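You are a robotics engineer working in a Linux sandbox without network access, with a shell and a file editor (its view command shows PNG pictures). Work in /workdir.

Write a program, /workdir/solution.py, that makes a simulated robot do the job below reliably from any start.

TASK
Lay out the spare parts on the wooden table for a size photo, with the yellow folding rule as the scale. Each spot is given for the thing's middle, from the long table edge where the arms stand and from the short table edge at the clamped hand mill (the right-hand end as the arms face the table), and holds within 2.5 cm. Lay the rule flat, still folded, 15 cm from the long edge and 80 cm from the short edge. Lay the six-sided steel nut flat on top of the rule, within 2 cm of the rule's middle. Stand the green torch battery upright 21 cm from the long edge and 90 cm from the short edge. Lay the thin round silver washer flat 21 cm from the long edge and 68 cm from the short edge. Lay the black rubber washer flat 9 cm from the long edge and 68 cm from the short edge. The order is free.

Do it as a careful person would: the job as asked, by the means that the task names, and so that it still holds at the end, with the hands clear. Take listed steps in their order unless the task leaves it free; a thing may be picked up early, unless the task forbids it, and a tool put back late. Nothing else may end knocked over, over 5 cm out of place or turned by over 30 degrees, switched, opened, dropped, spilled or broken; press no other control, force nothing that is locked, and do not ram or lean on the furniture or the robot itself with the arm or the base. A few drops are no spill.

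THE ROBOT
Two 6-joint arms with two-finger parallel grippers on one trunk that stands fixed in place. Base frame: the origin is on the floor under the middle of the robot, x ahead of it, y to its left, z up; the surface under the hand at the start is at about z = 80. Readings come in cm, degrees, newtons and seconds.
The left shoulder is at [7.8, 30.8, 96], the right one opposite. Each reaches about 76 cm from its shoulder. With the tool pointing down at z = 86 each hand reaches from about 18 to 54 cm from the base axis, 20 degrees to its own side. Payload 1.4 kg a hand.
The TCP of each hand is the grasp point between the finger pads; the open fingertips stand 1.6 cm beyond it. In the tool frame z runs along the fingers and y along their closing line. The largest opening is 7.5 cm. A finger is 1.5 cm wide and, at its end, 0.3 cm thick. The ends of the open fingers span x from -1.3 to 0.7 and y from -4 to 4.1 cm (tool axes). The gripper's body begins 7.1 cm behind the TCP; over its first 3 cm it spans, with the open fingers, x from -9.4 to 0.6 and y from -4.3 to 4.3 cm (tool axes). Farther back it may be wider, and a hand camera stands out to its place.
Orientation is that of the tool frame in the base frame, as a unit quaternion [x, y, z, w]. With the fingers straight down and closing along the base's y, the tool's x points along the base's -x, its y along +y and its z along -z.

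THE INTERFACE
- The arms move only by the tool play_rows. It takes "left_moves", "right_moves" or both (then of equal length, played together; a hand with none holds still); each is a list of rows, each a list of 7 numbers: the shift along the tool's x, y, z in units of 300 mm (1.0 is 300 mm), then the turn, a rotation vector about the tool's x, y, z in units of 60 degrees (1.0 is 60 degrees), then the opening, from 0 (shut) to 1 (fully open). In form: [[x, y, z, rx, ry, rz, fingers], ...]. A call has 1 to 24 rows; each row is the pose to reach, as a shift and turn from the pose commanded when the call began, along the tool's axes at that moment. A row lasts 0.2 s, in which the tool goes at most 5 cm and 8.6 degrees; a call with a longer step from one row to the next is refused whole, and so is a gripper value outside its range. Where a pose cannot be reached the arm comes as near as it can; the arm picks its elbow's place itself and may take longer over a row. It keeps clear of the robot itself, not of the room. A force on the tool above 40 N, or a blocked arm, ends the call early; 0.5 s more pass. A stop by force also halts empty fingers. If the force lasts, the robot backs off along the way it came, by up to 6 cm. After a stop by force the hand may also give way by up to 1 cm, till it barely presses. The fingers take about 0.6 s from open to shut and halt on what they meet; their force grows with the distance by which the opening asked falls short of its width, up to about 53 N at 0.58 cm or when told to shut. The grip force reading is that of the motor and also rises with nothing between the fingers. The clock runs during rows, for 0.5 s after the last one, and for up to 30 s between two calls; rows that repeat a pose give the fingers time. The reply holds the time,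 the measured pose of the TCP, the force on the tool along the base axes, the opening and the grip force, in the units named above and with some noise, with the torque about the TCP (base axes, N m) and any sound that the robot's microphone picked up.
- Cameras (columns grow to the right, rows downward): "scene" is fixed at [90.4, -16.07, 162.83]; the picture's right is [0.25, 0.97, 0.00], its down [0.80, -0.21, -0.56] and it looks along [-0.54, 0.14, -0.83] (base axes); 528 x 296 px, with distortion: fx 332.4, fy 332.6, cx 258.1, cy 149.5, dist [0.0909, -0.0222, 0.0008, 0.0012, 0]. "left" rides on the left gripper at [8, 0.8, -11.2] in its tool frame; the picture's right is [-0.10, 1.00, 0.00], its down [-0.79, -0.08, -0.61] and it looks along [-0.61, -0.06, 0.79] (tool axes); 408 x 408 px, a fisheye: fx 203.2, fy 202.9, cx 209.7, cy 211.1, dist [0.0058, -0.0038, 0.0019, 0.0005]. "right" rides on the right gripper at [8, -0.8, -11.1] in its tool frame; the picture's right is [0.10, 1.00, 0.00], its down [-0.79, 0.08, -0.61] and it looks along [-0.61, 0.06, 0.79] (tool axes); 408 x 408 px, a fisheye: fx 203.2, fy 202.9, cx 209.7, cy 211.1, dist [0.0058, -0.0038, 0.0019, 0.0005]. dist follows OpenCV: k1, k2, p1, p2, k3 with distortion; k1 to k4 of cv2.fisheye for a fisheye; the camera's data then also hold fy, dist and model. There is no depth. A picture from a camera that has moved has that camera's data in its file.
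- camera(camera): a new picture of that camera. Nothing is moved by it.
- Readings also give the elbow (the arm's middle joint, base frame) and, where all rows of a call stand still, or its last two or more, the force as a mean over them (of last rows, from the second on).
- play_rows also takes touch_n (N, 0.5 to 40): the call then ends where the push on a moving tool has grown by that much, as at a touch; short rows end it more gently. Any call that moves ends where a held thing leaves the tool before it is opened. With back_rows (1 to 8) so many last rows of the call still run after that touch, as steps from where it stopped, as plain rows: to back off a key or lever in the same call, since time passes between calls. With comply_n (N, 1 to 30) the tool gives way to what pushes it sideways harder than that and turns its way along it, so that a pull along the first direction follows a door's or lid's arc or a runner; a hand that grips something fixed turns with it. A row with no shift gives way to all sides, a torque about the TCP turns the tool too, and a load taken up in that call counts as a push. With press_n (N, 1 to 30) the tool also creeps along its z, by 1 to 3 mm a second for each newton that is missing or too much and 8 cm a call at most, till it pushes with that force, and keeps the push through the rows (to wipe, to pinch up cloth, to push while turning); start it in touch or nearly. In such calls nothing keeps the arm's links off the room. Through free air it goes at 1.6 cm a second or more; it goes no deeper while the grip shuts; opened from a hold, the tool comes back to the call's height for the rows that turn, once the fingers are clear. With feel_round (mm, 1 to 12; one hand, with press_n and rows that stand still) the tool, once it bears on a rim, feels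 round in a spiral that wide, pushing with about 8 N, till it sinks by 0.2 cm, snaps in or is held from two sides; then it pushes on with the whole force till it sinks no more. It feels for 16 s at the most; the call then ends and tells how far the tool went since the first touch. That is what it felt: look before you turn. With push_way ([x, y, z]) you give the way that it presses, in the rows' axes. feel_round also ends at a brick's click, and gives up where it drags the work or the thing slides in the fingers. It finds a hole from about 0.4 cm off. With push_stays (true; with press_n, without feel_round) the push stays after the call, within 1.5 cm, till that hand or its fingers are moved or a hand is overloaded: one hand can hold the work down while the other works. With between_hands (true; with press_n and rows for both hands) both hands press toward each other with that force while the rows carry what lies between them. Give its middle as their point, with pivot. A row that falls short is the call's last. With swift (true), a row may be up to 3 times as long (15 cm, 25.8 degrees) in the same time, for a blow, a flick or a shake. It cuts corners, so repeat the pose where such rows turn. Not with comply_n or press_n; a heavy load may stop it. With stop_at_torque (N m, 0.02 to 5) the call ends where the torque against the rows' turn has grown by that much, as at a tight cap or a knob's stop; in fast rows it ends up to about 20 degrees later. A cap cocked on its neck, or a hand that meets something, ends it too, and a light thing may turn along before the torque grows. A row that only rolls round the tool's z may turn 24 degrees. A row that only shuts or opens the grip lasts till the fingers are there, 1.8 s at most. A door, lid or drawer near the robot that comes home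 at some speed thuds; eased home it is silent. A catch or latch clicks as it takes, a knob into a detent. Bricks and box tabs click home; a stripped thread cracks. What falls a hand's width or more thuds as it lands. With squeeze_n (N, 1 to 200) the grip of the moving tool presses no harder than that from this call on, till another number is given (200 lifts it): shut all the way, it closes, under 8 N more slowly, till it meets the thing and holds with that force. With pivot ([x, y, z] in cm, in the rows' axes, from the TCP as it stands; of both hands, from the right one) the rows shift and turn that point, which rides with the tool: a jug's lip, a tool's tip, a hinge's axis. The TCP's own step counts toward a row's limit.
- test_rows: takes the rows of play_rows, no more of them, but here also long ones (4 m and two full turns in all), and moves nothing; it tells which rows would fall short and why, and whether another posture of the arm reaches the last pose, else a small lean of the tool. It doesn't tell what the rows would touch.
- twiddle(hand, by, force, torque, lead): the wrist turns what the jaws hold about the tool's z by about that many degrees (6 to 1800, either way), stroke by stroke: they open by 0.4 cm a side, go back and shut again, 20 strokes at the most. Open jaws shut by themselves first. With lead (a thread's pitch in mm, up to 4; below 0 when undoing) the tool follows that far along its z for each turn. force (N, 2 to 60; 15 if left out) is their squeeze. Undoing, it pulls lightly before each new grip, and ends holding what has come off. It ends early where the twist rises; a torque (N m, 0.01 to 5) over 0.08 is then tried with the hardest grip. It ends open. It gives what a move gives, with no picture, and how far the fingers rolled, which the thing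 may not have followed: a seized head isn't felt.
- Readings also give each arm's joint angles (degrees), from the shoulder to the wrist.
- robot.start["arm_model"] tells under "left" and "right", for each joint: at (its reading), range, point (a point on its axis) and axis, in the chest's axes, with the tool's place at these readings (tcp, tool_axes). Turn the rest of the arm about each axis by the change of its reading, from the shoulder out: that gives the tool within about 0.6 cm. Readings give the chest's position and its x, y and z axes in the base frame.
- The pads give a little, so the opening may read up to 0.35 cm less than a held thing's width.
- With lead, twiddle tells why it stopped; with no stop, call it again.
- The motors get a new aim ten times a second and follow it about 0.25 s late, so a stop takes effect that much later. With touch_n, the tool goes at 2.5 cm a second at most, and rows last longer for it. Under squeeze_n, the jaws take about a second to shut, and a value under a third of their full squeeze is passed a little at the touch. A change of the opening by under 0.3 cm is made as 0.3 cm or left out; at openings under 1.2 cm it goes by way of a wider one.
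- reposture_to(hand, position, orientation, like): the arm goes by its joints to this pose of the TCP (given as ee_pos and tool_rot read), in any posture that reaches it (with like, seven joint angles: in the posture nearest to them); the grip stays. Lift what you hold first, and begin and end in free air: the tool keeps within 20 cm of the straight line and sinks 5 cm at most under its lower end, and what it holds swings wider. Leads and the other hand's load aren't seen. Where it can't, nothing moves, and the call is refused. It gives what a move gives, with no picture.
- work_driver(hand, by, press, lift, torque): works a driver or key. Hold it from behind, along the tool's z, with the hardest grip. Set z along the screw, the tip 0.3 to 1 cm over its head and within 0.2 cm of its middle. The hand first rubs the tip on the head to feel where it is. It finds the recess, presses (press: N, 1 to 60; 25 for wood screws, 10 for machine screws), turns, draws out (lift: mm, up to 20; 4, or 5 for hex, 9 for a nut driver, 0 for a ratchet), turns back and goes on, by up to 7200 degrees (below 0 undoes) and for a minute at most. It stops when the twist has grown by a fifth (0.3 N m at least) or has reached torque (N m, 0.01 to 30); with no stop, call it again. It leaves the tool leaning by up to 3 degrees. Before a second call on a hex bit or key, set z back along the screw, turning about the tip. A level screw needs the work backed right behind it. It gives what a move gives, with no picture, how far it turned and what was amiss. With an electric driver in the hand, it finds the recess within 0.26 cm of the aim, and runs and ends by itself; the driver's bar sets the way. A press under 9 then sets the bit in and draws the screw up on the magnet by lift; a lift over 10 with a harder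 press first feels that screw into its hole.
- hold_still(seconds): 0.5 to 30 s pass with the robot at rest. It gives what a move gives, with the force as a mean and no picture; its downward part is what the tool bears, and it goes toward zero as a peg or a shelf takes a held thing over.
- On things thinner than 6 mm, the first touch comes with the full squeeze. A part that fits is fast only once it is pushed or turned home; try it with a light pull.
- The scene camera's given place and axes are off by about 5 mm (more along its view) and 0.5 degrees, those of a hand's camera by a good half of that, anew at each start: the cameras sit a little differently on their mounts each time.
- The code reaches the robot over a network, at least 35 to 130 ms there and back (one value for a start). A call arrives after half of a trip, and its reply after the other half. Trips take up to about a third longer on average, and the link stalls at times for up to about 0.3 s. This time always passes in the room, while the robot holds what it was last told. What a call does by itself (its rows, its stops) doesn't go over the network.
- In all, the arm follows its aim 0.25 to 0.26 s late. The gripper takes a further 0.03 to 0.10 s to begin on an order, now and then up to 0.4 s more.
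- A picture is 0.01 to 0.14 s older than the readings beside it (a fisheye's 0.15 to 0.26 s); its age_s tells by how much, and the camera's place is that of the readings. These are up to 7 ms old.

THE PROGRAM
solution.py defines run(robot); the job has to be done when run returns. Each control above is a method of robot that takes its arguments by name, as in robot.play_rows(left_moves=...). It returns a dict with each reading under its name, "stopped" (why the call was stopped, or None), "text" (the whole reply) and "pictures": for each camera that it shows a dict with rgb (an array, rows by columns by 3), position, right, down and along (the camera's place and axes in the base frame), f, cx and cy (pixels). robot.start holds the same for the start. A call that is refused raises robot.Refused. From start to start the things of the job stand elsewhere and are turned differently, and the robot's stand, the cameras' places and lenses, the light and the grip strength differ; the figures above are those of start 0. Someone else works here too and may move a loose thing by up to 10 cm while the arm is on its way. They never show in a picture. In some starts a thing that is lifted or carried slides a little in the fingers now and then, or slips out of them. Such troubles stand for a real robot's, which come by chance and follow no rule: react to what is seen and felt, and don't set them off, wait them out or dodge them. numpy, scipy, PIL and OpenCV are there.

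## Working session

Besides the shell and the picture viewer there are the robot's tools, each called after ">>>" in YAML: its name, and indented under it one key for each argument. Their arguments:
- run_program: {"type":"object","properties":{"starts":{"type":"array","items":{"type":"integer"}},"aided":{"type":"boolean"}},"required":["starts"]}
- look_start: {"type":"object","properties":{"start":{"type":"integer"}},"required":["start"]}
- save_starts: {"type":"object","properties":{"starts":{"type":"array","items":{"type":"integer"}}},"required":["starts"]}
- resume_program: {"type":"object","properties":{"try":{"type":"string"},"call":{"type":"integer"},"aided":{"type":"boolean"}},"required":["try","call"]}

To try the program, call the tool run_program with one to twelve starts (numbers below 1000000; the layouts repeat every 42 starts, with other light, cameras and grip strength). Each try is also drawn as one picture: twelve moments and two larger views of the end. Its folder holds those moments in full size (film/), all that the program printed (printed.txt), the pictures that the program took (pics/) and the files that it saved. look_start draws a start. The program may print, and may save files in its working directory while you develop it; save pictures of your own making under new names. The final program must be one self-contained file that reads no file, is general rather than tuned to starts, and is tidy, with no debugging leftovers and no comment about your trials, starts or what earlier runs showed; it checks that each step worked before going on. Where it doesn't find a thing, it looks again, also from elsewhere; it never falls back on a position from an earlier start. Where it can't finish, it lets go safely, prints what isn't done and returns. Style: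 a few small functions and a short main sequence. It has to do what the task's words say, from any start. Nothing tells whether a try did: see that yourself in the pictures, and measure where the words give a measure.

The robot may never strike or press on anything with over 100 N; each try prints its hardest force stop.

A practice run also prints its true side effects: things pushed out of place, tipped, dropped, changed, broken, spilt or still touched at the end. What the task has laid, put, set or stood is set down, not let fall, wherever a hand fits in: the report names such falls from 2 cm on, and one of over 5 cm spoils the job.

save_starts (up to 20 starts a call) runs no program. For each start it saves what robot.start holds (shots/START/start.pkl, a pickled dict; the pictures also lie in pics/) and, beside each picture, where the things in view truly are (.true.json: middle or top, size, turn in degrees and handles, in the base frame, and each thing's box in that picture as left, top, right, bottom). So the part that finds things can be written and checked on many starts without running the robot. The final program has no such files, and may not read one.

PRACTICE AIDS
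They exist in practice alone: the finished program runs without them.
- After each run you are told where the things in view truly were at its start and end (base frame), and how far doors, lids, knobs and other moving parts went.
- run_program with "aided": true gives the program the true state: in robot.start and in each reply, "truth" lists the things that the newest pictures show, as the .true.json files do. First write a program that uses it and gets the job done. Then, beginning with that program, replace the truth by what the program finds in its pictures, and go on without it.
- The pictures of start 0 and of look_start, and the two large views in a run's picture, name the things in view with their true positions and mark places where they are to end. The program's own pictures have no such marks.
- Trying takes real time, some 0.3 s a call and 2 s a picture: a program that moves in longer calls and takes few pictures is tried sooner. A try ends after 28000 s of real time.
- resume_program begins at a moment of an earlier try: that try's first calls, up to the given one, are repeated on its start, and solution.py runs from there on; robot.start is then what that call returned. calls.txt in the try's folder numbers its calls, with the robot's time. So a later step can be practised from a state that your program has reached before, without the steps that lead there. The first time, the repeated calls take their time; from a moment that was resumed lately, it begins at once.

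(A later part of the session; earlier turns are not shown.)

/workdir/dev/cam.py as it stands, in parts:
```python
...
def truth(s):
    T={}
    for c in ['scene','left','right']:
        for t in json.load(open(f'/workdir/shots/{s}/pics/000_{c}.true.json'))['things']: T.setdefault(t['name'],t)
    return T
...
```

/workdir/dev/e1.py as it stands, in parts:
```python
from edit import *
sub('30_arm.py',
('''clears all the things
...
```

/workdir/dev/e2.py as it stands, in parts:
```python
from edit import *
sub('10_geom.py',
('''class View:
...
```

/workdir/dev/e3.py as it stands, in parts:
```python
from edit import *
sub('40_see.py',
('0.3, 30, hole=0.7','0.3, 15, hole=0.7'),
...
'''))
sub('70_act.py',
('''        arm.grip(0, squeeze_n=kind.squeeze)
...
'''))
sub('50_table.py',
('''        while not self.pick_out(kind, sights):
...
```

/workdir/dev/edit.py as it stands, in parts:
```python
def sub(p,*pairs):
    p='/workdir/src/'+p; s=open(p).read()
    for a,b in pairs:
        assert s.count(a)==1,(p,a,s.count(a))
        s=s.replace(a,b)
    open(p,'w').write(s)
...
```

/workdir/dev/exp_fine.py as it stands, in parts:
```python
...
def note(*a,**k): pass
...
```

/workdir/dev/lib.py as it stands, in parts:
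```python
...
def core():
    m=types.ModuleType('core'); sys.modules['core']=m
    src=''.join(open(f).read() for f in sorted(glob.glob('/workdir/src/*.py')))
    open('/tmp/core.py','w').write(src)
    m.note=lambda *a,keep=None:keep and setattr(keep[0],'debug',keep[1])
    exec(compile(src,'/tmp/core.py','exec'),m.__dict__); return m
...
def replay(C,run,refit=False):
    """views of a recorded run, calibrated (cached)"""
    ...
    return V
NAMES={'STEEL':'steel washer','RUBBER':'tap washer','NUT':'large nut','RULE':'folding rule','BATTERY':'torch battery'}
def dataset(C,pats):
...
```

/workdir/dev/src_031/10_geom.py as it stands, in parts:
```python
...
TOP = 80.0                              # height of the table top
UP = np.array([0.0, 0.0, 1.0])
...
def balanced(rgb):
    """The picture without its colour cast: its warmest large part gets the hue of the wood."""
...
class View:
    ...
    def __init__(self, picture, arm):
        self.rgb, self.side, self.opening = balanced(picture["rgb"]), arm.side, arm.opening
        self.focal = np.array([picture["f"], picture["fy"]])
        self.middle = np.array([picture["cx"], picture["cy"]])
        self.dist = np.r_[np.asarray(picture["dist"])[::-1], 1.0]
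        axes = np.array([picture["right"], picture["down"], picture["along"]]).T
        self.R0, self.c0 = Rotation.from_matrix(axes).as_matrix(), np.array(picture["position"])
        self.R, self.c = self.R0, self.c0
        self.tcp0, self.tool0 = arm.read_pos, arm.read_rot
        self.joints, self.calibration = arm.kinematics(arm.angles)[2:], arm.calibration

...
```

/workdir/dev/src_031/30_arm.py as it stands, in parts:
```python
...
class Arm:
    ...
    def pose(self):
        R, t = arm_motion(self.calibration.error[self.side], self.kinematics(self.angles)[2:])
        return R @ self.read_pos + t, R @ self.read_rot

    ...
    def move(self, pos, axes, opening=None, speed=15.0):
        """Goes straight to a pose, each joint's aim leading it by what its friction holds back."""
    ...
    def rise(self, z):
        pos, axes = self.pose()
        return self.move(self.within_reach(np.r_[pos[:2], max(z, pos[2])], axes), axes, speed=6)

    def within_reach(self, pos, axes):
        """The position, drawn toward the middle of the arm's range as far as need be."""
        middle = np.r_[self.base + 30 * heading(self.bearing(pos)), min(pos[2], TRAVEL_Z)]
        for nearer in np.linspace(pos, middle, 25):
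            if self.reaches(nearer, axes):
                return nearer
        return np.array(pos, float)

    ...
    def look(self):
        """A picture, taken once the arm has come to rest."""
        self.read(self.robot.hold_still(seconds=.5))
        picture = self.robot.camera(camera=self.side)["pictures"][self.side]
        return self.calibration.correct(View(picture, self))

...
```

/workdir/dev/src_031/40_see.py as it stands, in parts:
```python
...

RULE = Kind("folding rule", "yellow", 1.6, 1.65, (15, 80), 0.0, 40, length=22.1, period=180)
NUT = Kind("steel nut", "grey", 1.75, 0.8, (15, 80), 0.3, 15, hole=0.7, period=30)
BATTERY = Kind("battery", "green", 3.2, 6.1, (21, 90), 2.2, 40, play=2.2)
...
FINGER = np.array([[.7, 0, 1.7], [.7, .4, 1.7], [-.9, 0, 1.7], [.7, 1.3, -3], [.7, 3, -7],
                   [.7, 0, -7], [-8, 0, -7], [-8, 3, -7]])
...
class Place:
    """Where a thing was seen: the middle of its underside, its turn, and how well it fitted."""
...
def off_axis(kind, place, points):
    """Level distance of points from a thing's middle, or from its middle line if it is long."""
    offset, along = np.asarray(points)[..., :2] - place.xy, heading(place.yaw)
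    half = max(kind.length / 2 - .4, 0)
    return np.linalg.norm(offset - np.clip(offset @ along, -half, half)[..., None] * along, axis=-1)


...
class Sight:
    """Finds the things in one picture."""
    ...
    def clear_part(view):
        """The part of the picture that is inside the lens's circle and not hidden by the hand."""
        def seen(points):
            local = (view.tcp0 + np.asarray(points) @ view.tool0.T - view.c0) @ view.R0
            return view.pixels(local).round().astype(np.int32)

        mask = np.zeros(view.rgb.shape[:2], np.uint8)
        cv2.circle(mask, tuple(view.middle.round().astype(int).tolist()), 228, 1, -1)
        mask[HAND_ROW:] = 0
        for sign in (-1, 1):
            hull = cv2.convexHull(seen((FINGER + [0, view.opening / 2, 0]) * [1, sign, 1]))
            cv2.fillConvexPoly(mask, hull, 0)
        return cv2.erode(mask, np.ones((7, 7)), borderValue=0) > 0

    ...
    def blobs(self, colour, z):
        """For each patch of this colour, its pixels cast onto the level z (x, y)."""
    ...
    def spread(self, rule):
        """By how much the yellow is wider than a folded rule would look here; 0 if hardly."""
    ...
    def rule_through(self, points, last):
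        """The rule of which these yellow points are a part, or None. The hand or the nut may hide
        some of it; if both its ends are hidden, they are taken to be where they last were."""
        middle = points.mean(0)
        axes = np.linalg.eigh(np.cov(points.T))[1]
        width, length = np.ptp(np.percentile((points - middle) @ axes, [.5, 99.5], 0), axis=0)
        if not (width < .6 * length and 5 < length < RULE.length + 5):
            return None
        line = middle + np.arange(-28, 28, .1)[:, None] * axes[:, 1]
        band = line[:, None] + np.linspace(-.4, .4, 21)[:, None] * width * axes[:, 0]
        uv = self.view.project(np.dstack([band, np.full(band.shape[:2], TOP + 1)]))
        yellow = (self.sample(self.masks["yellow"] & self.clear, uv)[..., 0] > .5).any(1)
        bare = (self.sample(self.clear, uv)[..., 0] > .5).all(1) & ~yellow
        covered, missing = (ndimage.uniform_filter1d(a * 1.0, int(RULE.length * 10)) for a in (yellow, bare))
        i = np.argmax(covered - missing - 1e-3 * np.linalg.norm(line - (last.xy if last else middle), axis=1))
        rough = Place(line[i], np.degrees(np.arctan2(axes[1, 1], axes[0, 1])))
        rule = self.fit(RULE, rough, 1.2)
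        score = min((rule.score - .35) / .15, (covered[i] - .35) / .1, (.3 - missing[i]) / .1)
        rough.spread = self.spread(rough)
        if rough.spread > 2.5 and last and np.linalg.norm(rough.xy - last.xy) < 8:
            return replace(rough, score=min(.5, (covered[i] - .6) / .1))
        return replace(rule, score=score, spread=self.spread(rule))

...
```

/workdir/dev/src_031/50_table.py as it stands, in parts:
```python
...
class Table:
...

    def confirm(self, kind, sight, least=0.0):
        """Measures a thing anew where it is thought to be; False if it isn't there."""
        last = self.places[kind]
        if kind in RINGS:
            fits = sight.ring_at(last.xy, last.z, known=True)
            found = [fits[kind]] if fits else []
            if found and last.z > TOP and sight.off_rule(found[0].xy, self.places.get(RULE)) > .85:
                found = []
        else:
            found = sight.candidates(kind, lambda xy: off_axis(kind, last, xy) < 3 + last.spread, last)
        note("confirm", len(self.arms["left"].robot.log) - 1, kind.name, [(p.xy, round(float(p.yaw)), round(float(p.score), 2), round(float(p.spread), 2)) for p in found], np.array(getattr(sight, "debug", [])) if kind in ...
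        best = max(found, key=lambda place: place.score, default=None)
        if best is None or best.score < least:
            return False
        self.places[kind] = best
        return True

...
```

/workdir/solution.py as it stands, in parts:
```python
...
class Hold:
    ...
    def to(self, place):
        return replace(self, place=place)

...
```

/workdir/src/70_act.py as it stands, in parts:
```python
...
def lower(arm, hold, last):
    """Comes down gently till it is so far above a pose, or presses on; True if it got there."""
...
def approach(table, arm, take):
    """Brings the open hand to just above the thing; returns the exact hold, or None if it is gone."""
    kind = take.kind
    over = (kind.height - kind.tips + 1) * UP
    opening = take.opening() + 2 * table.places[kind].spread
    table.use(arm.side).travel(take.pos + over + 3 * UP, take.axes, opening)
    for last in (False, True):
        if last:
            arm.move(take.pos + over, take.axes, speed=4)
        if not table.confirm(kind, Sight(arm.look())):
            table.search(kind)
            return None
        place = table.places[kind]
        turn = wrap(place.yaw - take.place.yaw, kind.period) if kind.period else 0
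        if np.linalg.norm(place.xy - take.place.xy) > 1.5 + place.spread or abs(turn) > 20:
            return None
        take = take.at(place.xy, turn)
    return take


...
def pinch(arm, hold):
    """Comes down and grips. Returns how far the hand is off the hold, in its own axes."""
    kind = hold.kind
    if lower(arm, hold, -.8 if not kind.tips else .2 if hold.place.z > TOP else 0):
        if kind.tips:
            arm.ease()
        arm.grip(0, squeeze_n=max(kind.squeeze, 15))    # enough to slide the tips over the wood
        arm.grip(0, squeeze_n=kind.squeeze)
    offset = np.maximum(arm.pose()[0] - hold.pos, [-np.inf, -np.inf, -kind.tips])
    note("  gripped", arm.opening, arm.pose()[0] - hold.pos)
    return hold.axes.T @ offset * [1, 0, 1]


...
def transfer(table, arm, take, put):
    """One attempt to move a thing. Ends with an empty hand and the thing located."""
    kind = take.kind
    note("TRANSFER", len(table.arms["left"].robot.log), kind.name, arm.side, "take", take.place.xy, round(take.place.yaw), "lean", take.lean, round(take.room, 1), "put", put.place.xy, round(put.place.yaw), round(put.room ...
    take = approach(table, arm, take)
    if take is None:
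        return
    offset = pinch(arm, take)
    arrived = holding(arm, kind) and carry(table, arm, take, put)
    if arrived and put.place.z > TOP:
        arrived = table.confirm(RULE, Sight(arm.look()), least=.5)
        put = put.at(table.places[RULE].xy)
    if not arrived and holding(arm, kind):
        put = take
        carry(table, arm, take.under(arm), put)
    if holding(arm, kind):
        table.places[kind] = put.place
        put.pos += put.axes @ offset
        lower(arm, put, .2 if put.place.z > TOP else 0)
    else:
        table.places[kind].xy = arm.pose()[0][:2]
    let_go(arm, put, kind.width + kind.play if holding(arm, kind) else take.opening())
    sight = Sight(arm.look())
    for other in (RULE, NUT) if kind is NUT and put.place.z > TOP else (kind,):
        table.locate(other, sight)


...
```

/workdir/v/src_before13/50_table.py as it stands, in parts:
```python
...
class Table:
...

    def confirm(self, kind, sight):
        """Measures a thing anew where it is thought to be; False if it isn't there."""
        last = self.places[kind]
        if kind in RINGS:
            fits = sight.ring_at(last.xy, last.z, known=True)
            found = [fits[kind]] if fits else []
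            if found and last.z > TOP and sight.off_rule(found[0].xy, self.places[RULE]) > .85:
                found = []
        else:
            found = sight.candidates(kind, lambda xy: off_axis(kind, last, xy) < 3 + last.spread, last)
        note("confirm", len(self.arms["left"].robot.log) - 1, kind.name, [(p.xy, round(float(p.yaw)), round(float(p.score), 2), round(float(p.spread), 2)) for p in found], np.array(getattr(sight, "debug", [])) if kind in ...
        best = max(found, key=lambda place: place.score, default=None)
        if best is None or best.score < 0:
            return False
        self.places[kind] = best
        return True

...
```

View /workdir/v/a.png

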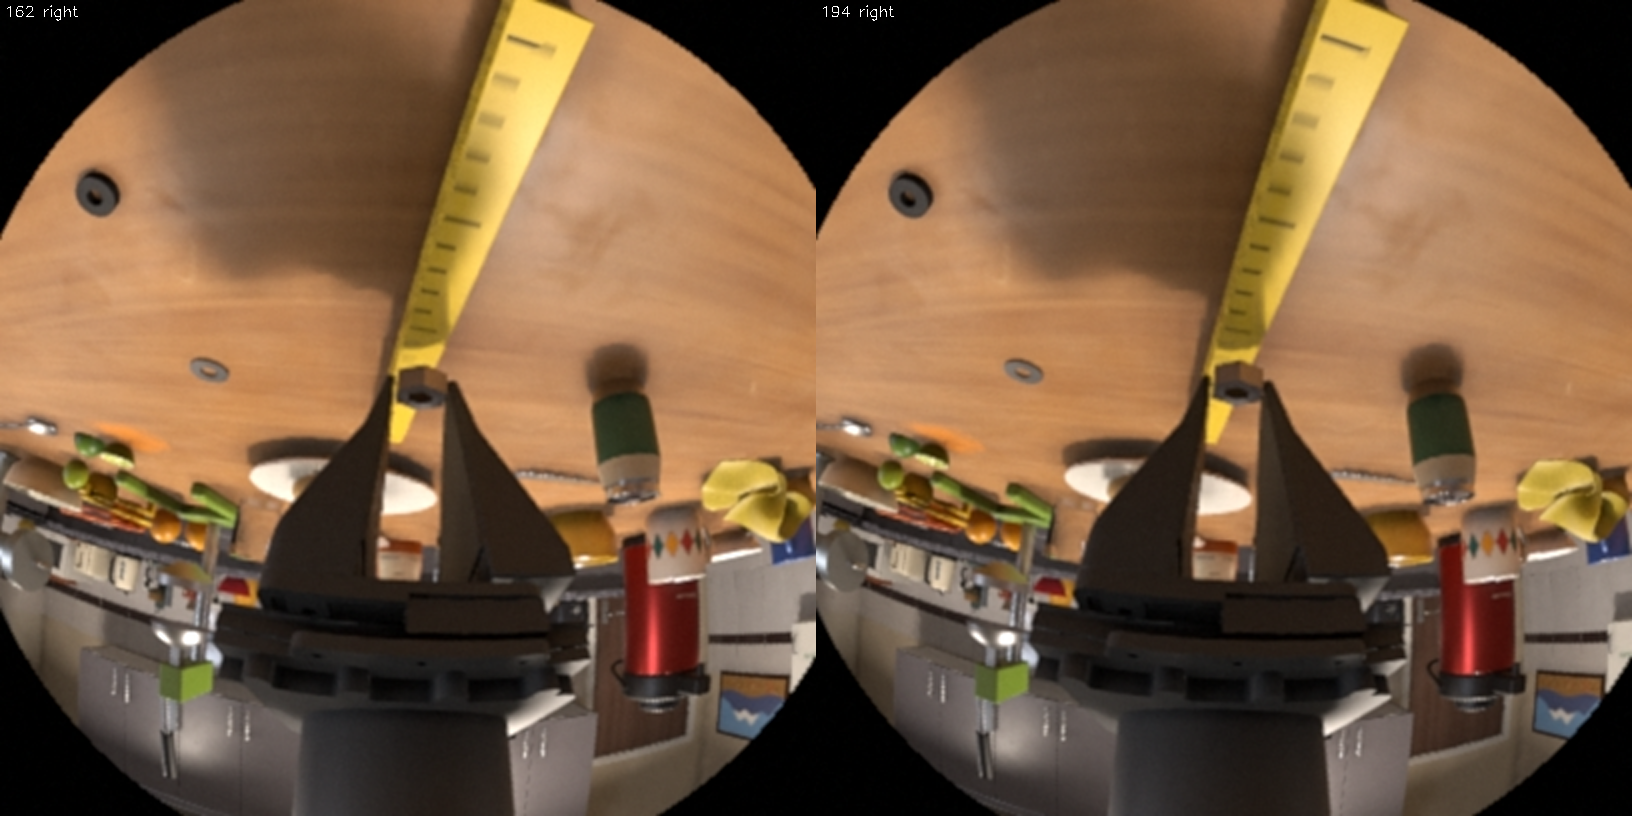

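```bash
cd /workdir/dev; python3 - <<'E'
from edit import *
sub('10_geom.py',('''        self.rgb, self.side, self.opening = balanced(picture["rgb"]), arm.side, arm.opening
''','''        self.rgb, self.side = balanced(picture["rgb"]), arm.side
        self.opening, self.loaded = arm.opening, arm.fingers == 0
'''))
sub('40_see.py',('''        for sign in (-1, 1):
            hull = cv2.convexHull(seen((FINGER + [0, view.opening / 2, 0]) * [1, sign, 1]))
            cv2.fillConvexPoly(mask, hull, 0)
''','''        bodies = [(FINGER + [0, view.opening / 2, 0]) * [1, sign, 1] for sign in (-1, 1)]
        if view.loaded:
            bodies.append(list(product((-.6, .9), (-.9, .9), (.8, 1.9))))
        for body in bodies:
            cv2.fillConvexPoly(mask, cv2.convexHull(seen(body)), 0)
'''),
('''        rough.spread = self.spread(rough)
''','''        note(keep=(self, ((rule.score - .35) / .15, (covered[i] - .35) / .1, (.3 - missing[i]) / .1)))
        rough.spread = self.spread(rough)
'''))
E
cat > t_held.py <<'E'
from lib import *
import re,cv2
C=core(); ims=[]
for d in sorted(glob.glob('/workdir/runs/03[0-3]*')):
    run=d.split('/')[-1]; cal,V,log=replay(C,run)
    for v in V:
        if 1.5<v.opening<1.95 and 'large nut' in v.truth and v.truth['large nut']['centre'][2]>82.5:
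            t=v.truth['folding rule']; last=C.Place(np.array(t['centre'][:2])+.3,t['yaw']); out=[]
            for v.loaded in (False,True):
                s=C.Sight(v); best=None
                for pts in s.blobs('yellow',81):
                    if C.off_axis(C.RULE,last,pts.mean(0))<3:
                        p=s.rule_through(pts,last)
                        if p and (best is None or p.score>best[0].score): best=(p,np.array(s.debug))
                out+=[best[1],best[0].xy-t['centre'][:2],'|'] if best else ['none']
            print(run,v.call,*out)
            if len(ims)<12 and (v.call%3==0 or '95' in run):
                im=v.rgb.copy(); im[~s.clear]=im[~s.clear]*.6+[0,0,90]; ims.append(cv2.resize(im[120:260,140:280,::-1].clip(0,255).astype(np.uint8),None,fx=2.5,fy=2.5))
ims=ims[:12]; cv2.imwrite('/workdir/v/a.png',np.vstack([np.hstack(ims[i:i+4]) for i in (0,4,8)]))
E
python3 t_held.py
```

```text
030_start60 160 [2.1  3.97 3.  ] [-0.62 -0.18] | [2.18 4.01 3.  ] [-0.6  -0.15] |
030_start62 223 [2.04 4.15 3.  ] [ 0.08 -0.  ] | [1.86 2.88 3.  ] [0.07 0.01] |
030_start63 135 [1.97 5.78 3.  ] [-0.33  0.29] | [1.79 4.64 3.  ] [-0.34  0.18] |
030_start65 163 [1.87 6.32 3.  ] [-0.43  0.13] | [1.91 4.96 3.  ] [-0.44  0.15] |
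030_start66 161 [1.97 6.23 2.91] [-0.68 -0.12] | [2.14 5.05 3.  ] [-0.66 -0.11] |
030_start67 174 [2.21 4.06 3.  ] [-0.23  0.17] | [2.   2.97 3.  ] [-0.22  0.27] |
030_start69 164 [1.81 6.5  3.  ] [-0.12  0.15] | [1.89 4.24 3.  ] [-0.14  0.18] |
030_start71 136 [1.81 5.73 2.23] [-0.3  -0.11] | [2.01 4.83 3.  ] [-0.3  -0.14] |
030_start72 161 [2.1  5.69 3.  ] [0.31 0.22] | [2.09 4.42 3.  ] [0.3  0.23] |
030_start73 190 [1.59 5.64 3.  ] [ 0.16 -0.02] | [1.78 4.78 3.  ] [0.18 0.01] |
031_start84 164 [1.22 5.05 1.55] [ 0.06 -0.13] | [1.48 3.06 3.  ] [ 0.6  -0.17] |
031_start85 198 [1.61 5.41 2.55] [0.02 0.07] | [1.85 4.15 3.  ] [0.02 0.1 ] |
031_start86 130 [1.51 5.5  2.32] [0.13 0.12] | [1.58 4.01 3.  ] [0.13 0.14] |
031_start87 237 [1.38 6.5  3.  ] [0.27 0.43] | [1.44 6.5  3.  ] [0.28 0.42] |
031_start88 163 [1.87 3.69 3.  ] [ 0.16 -0.28] | [1.78 2.79 3.  ] [ 0.18 -0.26] |
031_start89 192 [1.46 5.19 3.  ] [0.22 0.34] | [1.21 4.1  3.  ] [0.22 0.35] |
031_start90 164 [2.21 5.73 2.37] [-0.16  0.05] | [2.2  4.69 3.  ] [-0.17  0.06] |
031_start91 160 [2.32 5.82 2.32] [-0.23  0.1 ] | [2.38 4.6  3.  ] [-0.23  0.08] |
031_start92 200 [2.16 6.09 3.  ] [-0.01 -0.25] | [2.38 4.96 3.  ] [-0.02 -0.27] |
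031_start93 167 [1.55 4.96 3.  ] [ 0.4  -0.03] | [1.5 2.7 3. ] [ 0.39 -0.05] |
031_start94 162 [2.2  5.96 2.64] [-0.38 -0.34] | [2.11 4.92 3.  ] [-0.37 -0.29] |
031_start95 162 [0.46 5.14 3.  ] [0.1  0.12] | [0.35 3.6  3.  ] [ 1.16 -0.13] |
031_start95 194 [0.26 5.05 1.55] [ 1.25 -0.09] | [0.42 3.56 3.  ] [ 1.24 -0.11] |
031_start95 226 [0.65 5.19 3.  ] [0.14 0.1 ] | [0.46 3.42 3.  ] [0.14 0.06] |
032_start103 157 [1.36 6.5  3.  ] [0.45 0.34] | [1.33 3.69 3.  ] [0.47 0.36] |
032_start44 169 [1.74 5.14 3.  ] [0.45 0.02] | [1.95 3.69 3.  ] [0.44 0.01] |
032_start53 170 [1.19 5.01 3.  ] [ 0.16 -0.01] | [1.17 3.29 3.  ] [ 0.17 -0.11] |
032_start85 137 [1.52 6.14 2.91] [-0.24  0.06] | [1.58 4.87 3.  ] [-0.21  0.09] |
032_start87 198 [1.24 3.06 3.  ] [0.23 0.35] | [1.48 2.7  3.  ] [0.23 0.32] |
032_start89 228 [1.64 4.74 3.  ] [0.44 0.28] | [1.6  2.97 3.  ] [0.45 0.25] |
032_start96 160 [1.84 6.27 3.  ] [ 0.55 -0.02] | [2.11 3.11 3.  ] [ 0.53 -0.06] |
032_start98 173 [0.91 5.19 1.69] [ 0.16 -0.23] | [0.55 3.47 3.  ] [ 0.18 -0.16] |
033_start100 136 [1.67 5.82 3.  ] [-0.33 -0.12] | [1.82 4.92 3.  ] [-0.33 -0.06] |
033_start101 163 [1.89 6.09 3.  ] [-0.06 -0.11] | [1.94 4.92 3.  ] [-0.05 -0.15] |
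033_start102 159 [1.53 5.73 3.  ] [-0.13  0.1 ] | [1.52 4.15 3.  ] [-0.13  0.1 ] |
033_start104 157 [1.59 6.14 3.  ] [-0.18 -0.15] | [1.59 4.78 3.  ] [-0.18 -0.12] |
033_start87 162 [1.25 6.5  3.  ] [0.36 0.42] | [1.36 6.5  3.  ] [0.34 0.39] |
033_start89 175 [1.67 4.42 3.  ] [0.46 0.24] | [1.55 3.06 3.  ] [0.25 0.21] |
033_start97 170 [2.09 6.   2.5 ] [ 0.19 -0.02] | [2.04 4.83 3.  ] [ 0.18 -0.  ] |
033_start99 162 [1.26 5.05 1.55] [0.36 0.21] | [1.43 3.56 3.  ] [0.41 0.34] |
```

View /workdir/v/a.png

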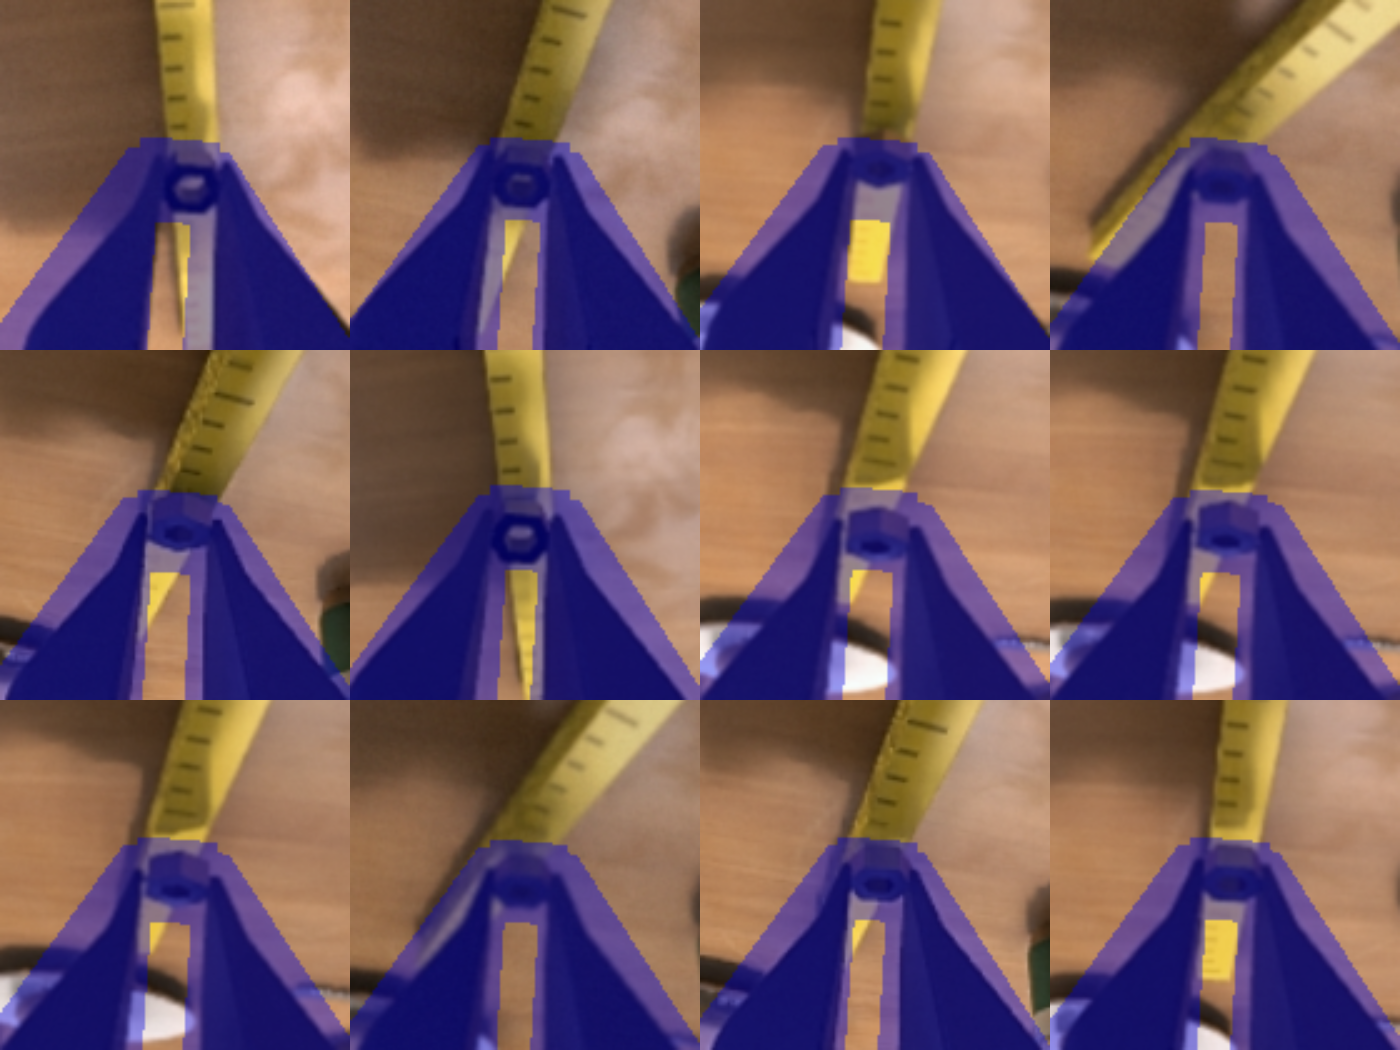

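```bash
cd /workdir/dev; cp src_031/10_geom.py src_031/40_see.py ../src/; python3 - <<'E'
from edit import *
sub('40_see.py',('''        score = min((rule.score - .35) / .15, (covered[i] - .35) / .1, (.3 - missing[i]) / .1)
''','''        edges = (rule.score - (.22 if last else .35)) / .15
        score = min(edges, (covered[i] - .35) / .1, (.3 - missing[i]) / .1)
'''))
sub('50_table.py',('def confirm(self, kind, sight, least=0.0):','def confirm(self, kind, sight):'),('best.score < least','best.score < 0'))
sub('70_act.py',(', Sight(arm.look()), least=.5)',', Sight(arm.look()))'),
('''    kind = hold.kind
    if lower(arm, hold, -.8 if not kind.tips else .2 if hold.place.z > TOP else 0):
''','''    kind, aim = hold.kind, hold
    if kind is NUT and hold.place.z == TOP and lower(arm, hold, -.8 - kind.tips):
        # Counted from a touch on the table, the tips end high enough to miss the rule later on.
        aim = hold.to(replace(hold.place, z=TOP + kind.tips + arm.pose()[0][2] - hold.pos[2]))
    if lower(arm, aim, -.8 if not kind.tips else .2 if hold.place.z > TOP else 0):
'''))
sub('40_see.py',('1.75, 0.8, (15, 80), 0.3, 15,','1.75, 0.8, (15, 80), 0.38, 15,'))
sub('30_arm.py',('''        pos, axes = self.pose()
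        return self.move(self.within_reach(np.r_[pos[:2], max(z, pos[2])], axes), axes, speed=6)
''','''        """Goes straight up; an arm at full stretch draws back only once it is higher."""
        pos, axes = self.pose()
        top, stopped = self.within_reach(np.r_[pos[:2], max(z, pos[2])], axes), None
        if np.linalg.norm((top - pos)[:2]) > .1:
            stopped = self.move(pos + min(top[2] - pos[2], 2.5) * UP, axes, speed=6)
        return stopped or self.move(top, axes, speed=6)
'''))
E
sh build.sh; python3 -m py_compile ../solution.py && echo ok; sed -n '/^def lower/,/^def approach/p;/^def pinch/,/^def carry/p' ../src/70_act.py
```

```text
ok
def lower(arm, hold, last):
    """Comes down gently till it is so far above a pose, or presses on; True if it got there."""
    clear = max(last, 0)
    steps = [(clear + 1.2, 5), (clear + .45, 1.5), (last, 1.5)]
    if last >= 0:       # in free air a second go makes up for friction; in touch it would skid
        steps.append((last, 1.5))
    for above, speed in steps:
        stopped = arm.move(hold.pos + above * UP, hold.axes, speed=speed)
        short = arm.pose()[0][2] - hold.pos[2]
        note("  lower", above, arm.pose()[0] - hold.pos, stopped or "")
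        if stopped or short > max(above, 0) + 1 or short < last + .17:
            break
    return short < clear + .4


def approach(table, arm, take):
def pinch(arm, hold):
    """Comes down and grips. Returns how far the hand is off the hold, in its own axes."""
    kind, aim = hold.kind, hold
    if kind is NUT and hold.place.z == TOP and lower(arm, hold, -.8 - kind.tips):
        # Counted from a touch on the table, the tips end high enough to miss the rule later on.
        aim = hold.to(replace(hold.place, z=TOP + kind.tips + arm.pose()[0][2] - hold.pos[2]))
    if lower(arm, aim, -.8 if not kind.tips else .2 if hold.place.z > TOP else 0):
        if kind.tips:
            arm.ease()
        arm.grip(0, squeeze_n=max(kind.squeeze, 15))    # enough to slide the tips over the wood
        arm.grip(0, squeeze_n=kind.squeeze)
    offset = np.maximum(arm.pose()[0] - hold.pos, [-np.inf, -np.inf, -kind.tips])
    note("  gripped", arm.opening, arm.pose()[0] - hold.pos)
    return hold.axes.T @ offset * [1, 0, 1]


def let_go(arm, hold, opening):
    arm.ease()
    arm.grip(opening)
    note("  let go", arm.pose()[0] - hold.pos)
    arm.rise(hold.pos[2] + hold.kind.height - hold.kind.tips + 3)


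def carry(table, arm, take, put):
```

```bash
cd /workdir/dev; ls ../runs | cut -c1-3 | sort | uniq -c | tr '\n' ' '; echo; for p in 012 013 014 015 016 017 018 019 020 021 030 031 032 033; do python3 events.py $p 2>/dev/null; done > /tmp/ev.txt; wc -l /tmp/ev.txt; grep -o "[0-9]*:slide [a-z ]*\[[^|]*open [01]\.[0-9]*" /tmp/ev.txt | awk '{o=$NF; if (o<1.2) print $2,$3}' | sort | uniq -c; grep -o "MISS [a-z ]*" /tmp/ev.txt | sort | uniq -c; grep -o "moved [a-z ]*" /tmp/ev.txt | sort | uniq -c; grep -o "slide large nut[^|]*" /tmp/ev.txt | awk '{print}' | sort | uniq | head -40
```

```text
      1 003       3 004       1 005       1 006       1 007       6 008       8 009       1 010       1 011       8 012       8 013       1 014       1 015       8 016      12 017      10 018       2 019       8 020      10 021       1 026       1 027       1 028       1 029      10 030      12 031       8 032       8 033 
104 /tmp/ev.txt
      8 folding rule
      1 large nut
     11 steel washer
      1 tap washer
      1 MISS large nut 
      2 MISS steel washer
      4 MISS steel washer 
      7 moved large nut 
     11 moved steel washer 
     13 moved tap washer 
      6 moved torch battery 
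slide large nut [ 0.1 -0.1  1. ] tilt 0 open 0.0
slide large nut [ 0.1 -0.9  0.3] tilt 2 open 1.58
slide large nut [ 0.6  0.4 -0. ] tilt 2 open 1.84
slide large nut [-0.1 -0.9  0. ] tilt 1 open 1.61
slide large nut [-0.1 -0.9  0.2] tilt 0 open 1.6
slide large nut [-0.1 -0.9  0.2] tilt 0 open 1.64
slide large nut [-0.1 -1.1  0.2] tilt 0 open 1.59
slide large nut [-0.2 -0.7  0.2] tilt 2 open 1.82
slide large nut [-0.2 -0.7  0.3] tilt 1 open 1.82
slide large nut [-0.2 -0.8  0. ] tilt 0 open 1.85
slide large nut [-0.2 -0.8  0.2] tilt 1 open 1.6
slide large nut [-0.2 -0.8  0.2] tilt 1 open 1.62
slide large nut [-0.2 -0.9  0.3] tilt 1 open 1.62
slide large nut [-0.3 -0.7  0. ] tilt 0 open 1.83
slide large nut [-0.3 -0.7  0.2] tilt 0 open 1.84
slide large nut [-0.3 -0.7  0.3] tilt 1 open 1.62
slide large nut [-0.3 -0.9  0.1] tilt 1 open 1.85
slide large nut [-0.3 -1.   0.1] tilt 1 open 1.82
slide large nut [-0.3 -1.   0.4] tilt 0 open 1.6
slide large nut [-0.4 -0.7  0.1] tilt 0 open 1.62
slide large nut [-0.4 -0.8  0.1] tilt 0 open 1.6
slide large nut [-0.4 -0.9  0.2] tilt 0 open 1.85
slide large nut [-0.4 -0.9  0.2] tilt 1 open 1.84
slide large nut [-0.5 -0.5 -0.1] tilt 2 open 1.6
slide large nut [-0.5 -0.6  0.1] tilt 1 open 1.62
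slide large nut [-0.5 -0.7  0.3] tilt 1 open 1.64
slide large nut [-0.6 -0.6  0.1] tilt 0 open 1.84
slide large nut [-0.6 -0.7  0.1] tilt 0 open 1.85
slide large nut [-0.7 -0.4 -0.3] tilt 1 open 1.81
slide large nut [0.  0.8 0.1] tilt 1 open 1.84
slide large nut [0.1 0.8 0.2] tilt 0 open 1.85
```

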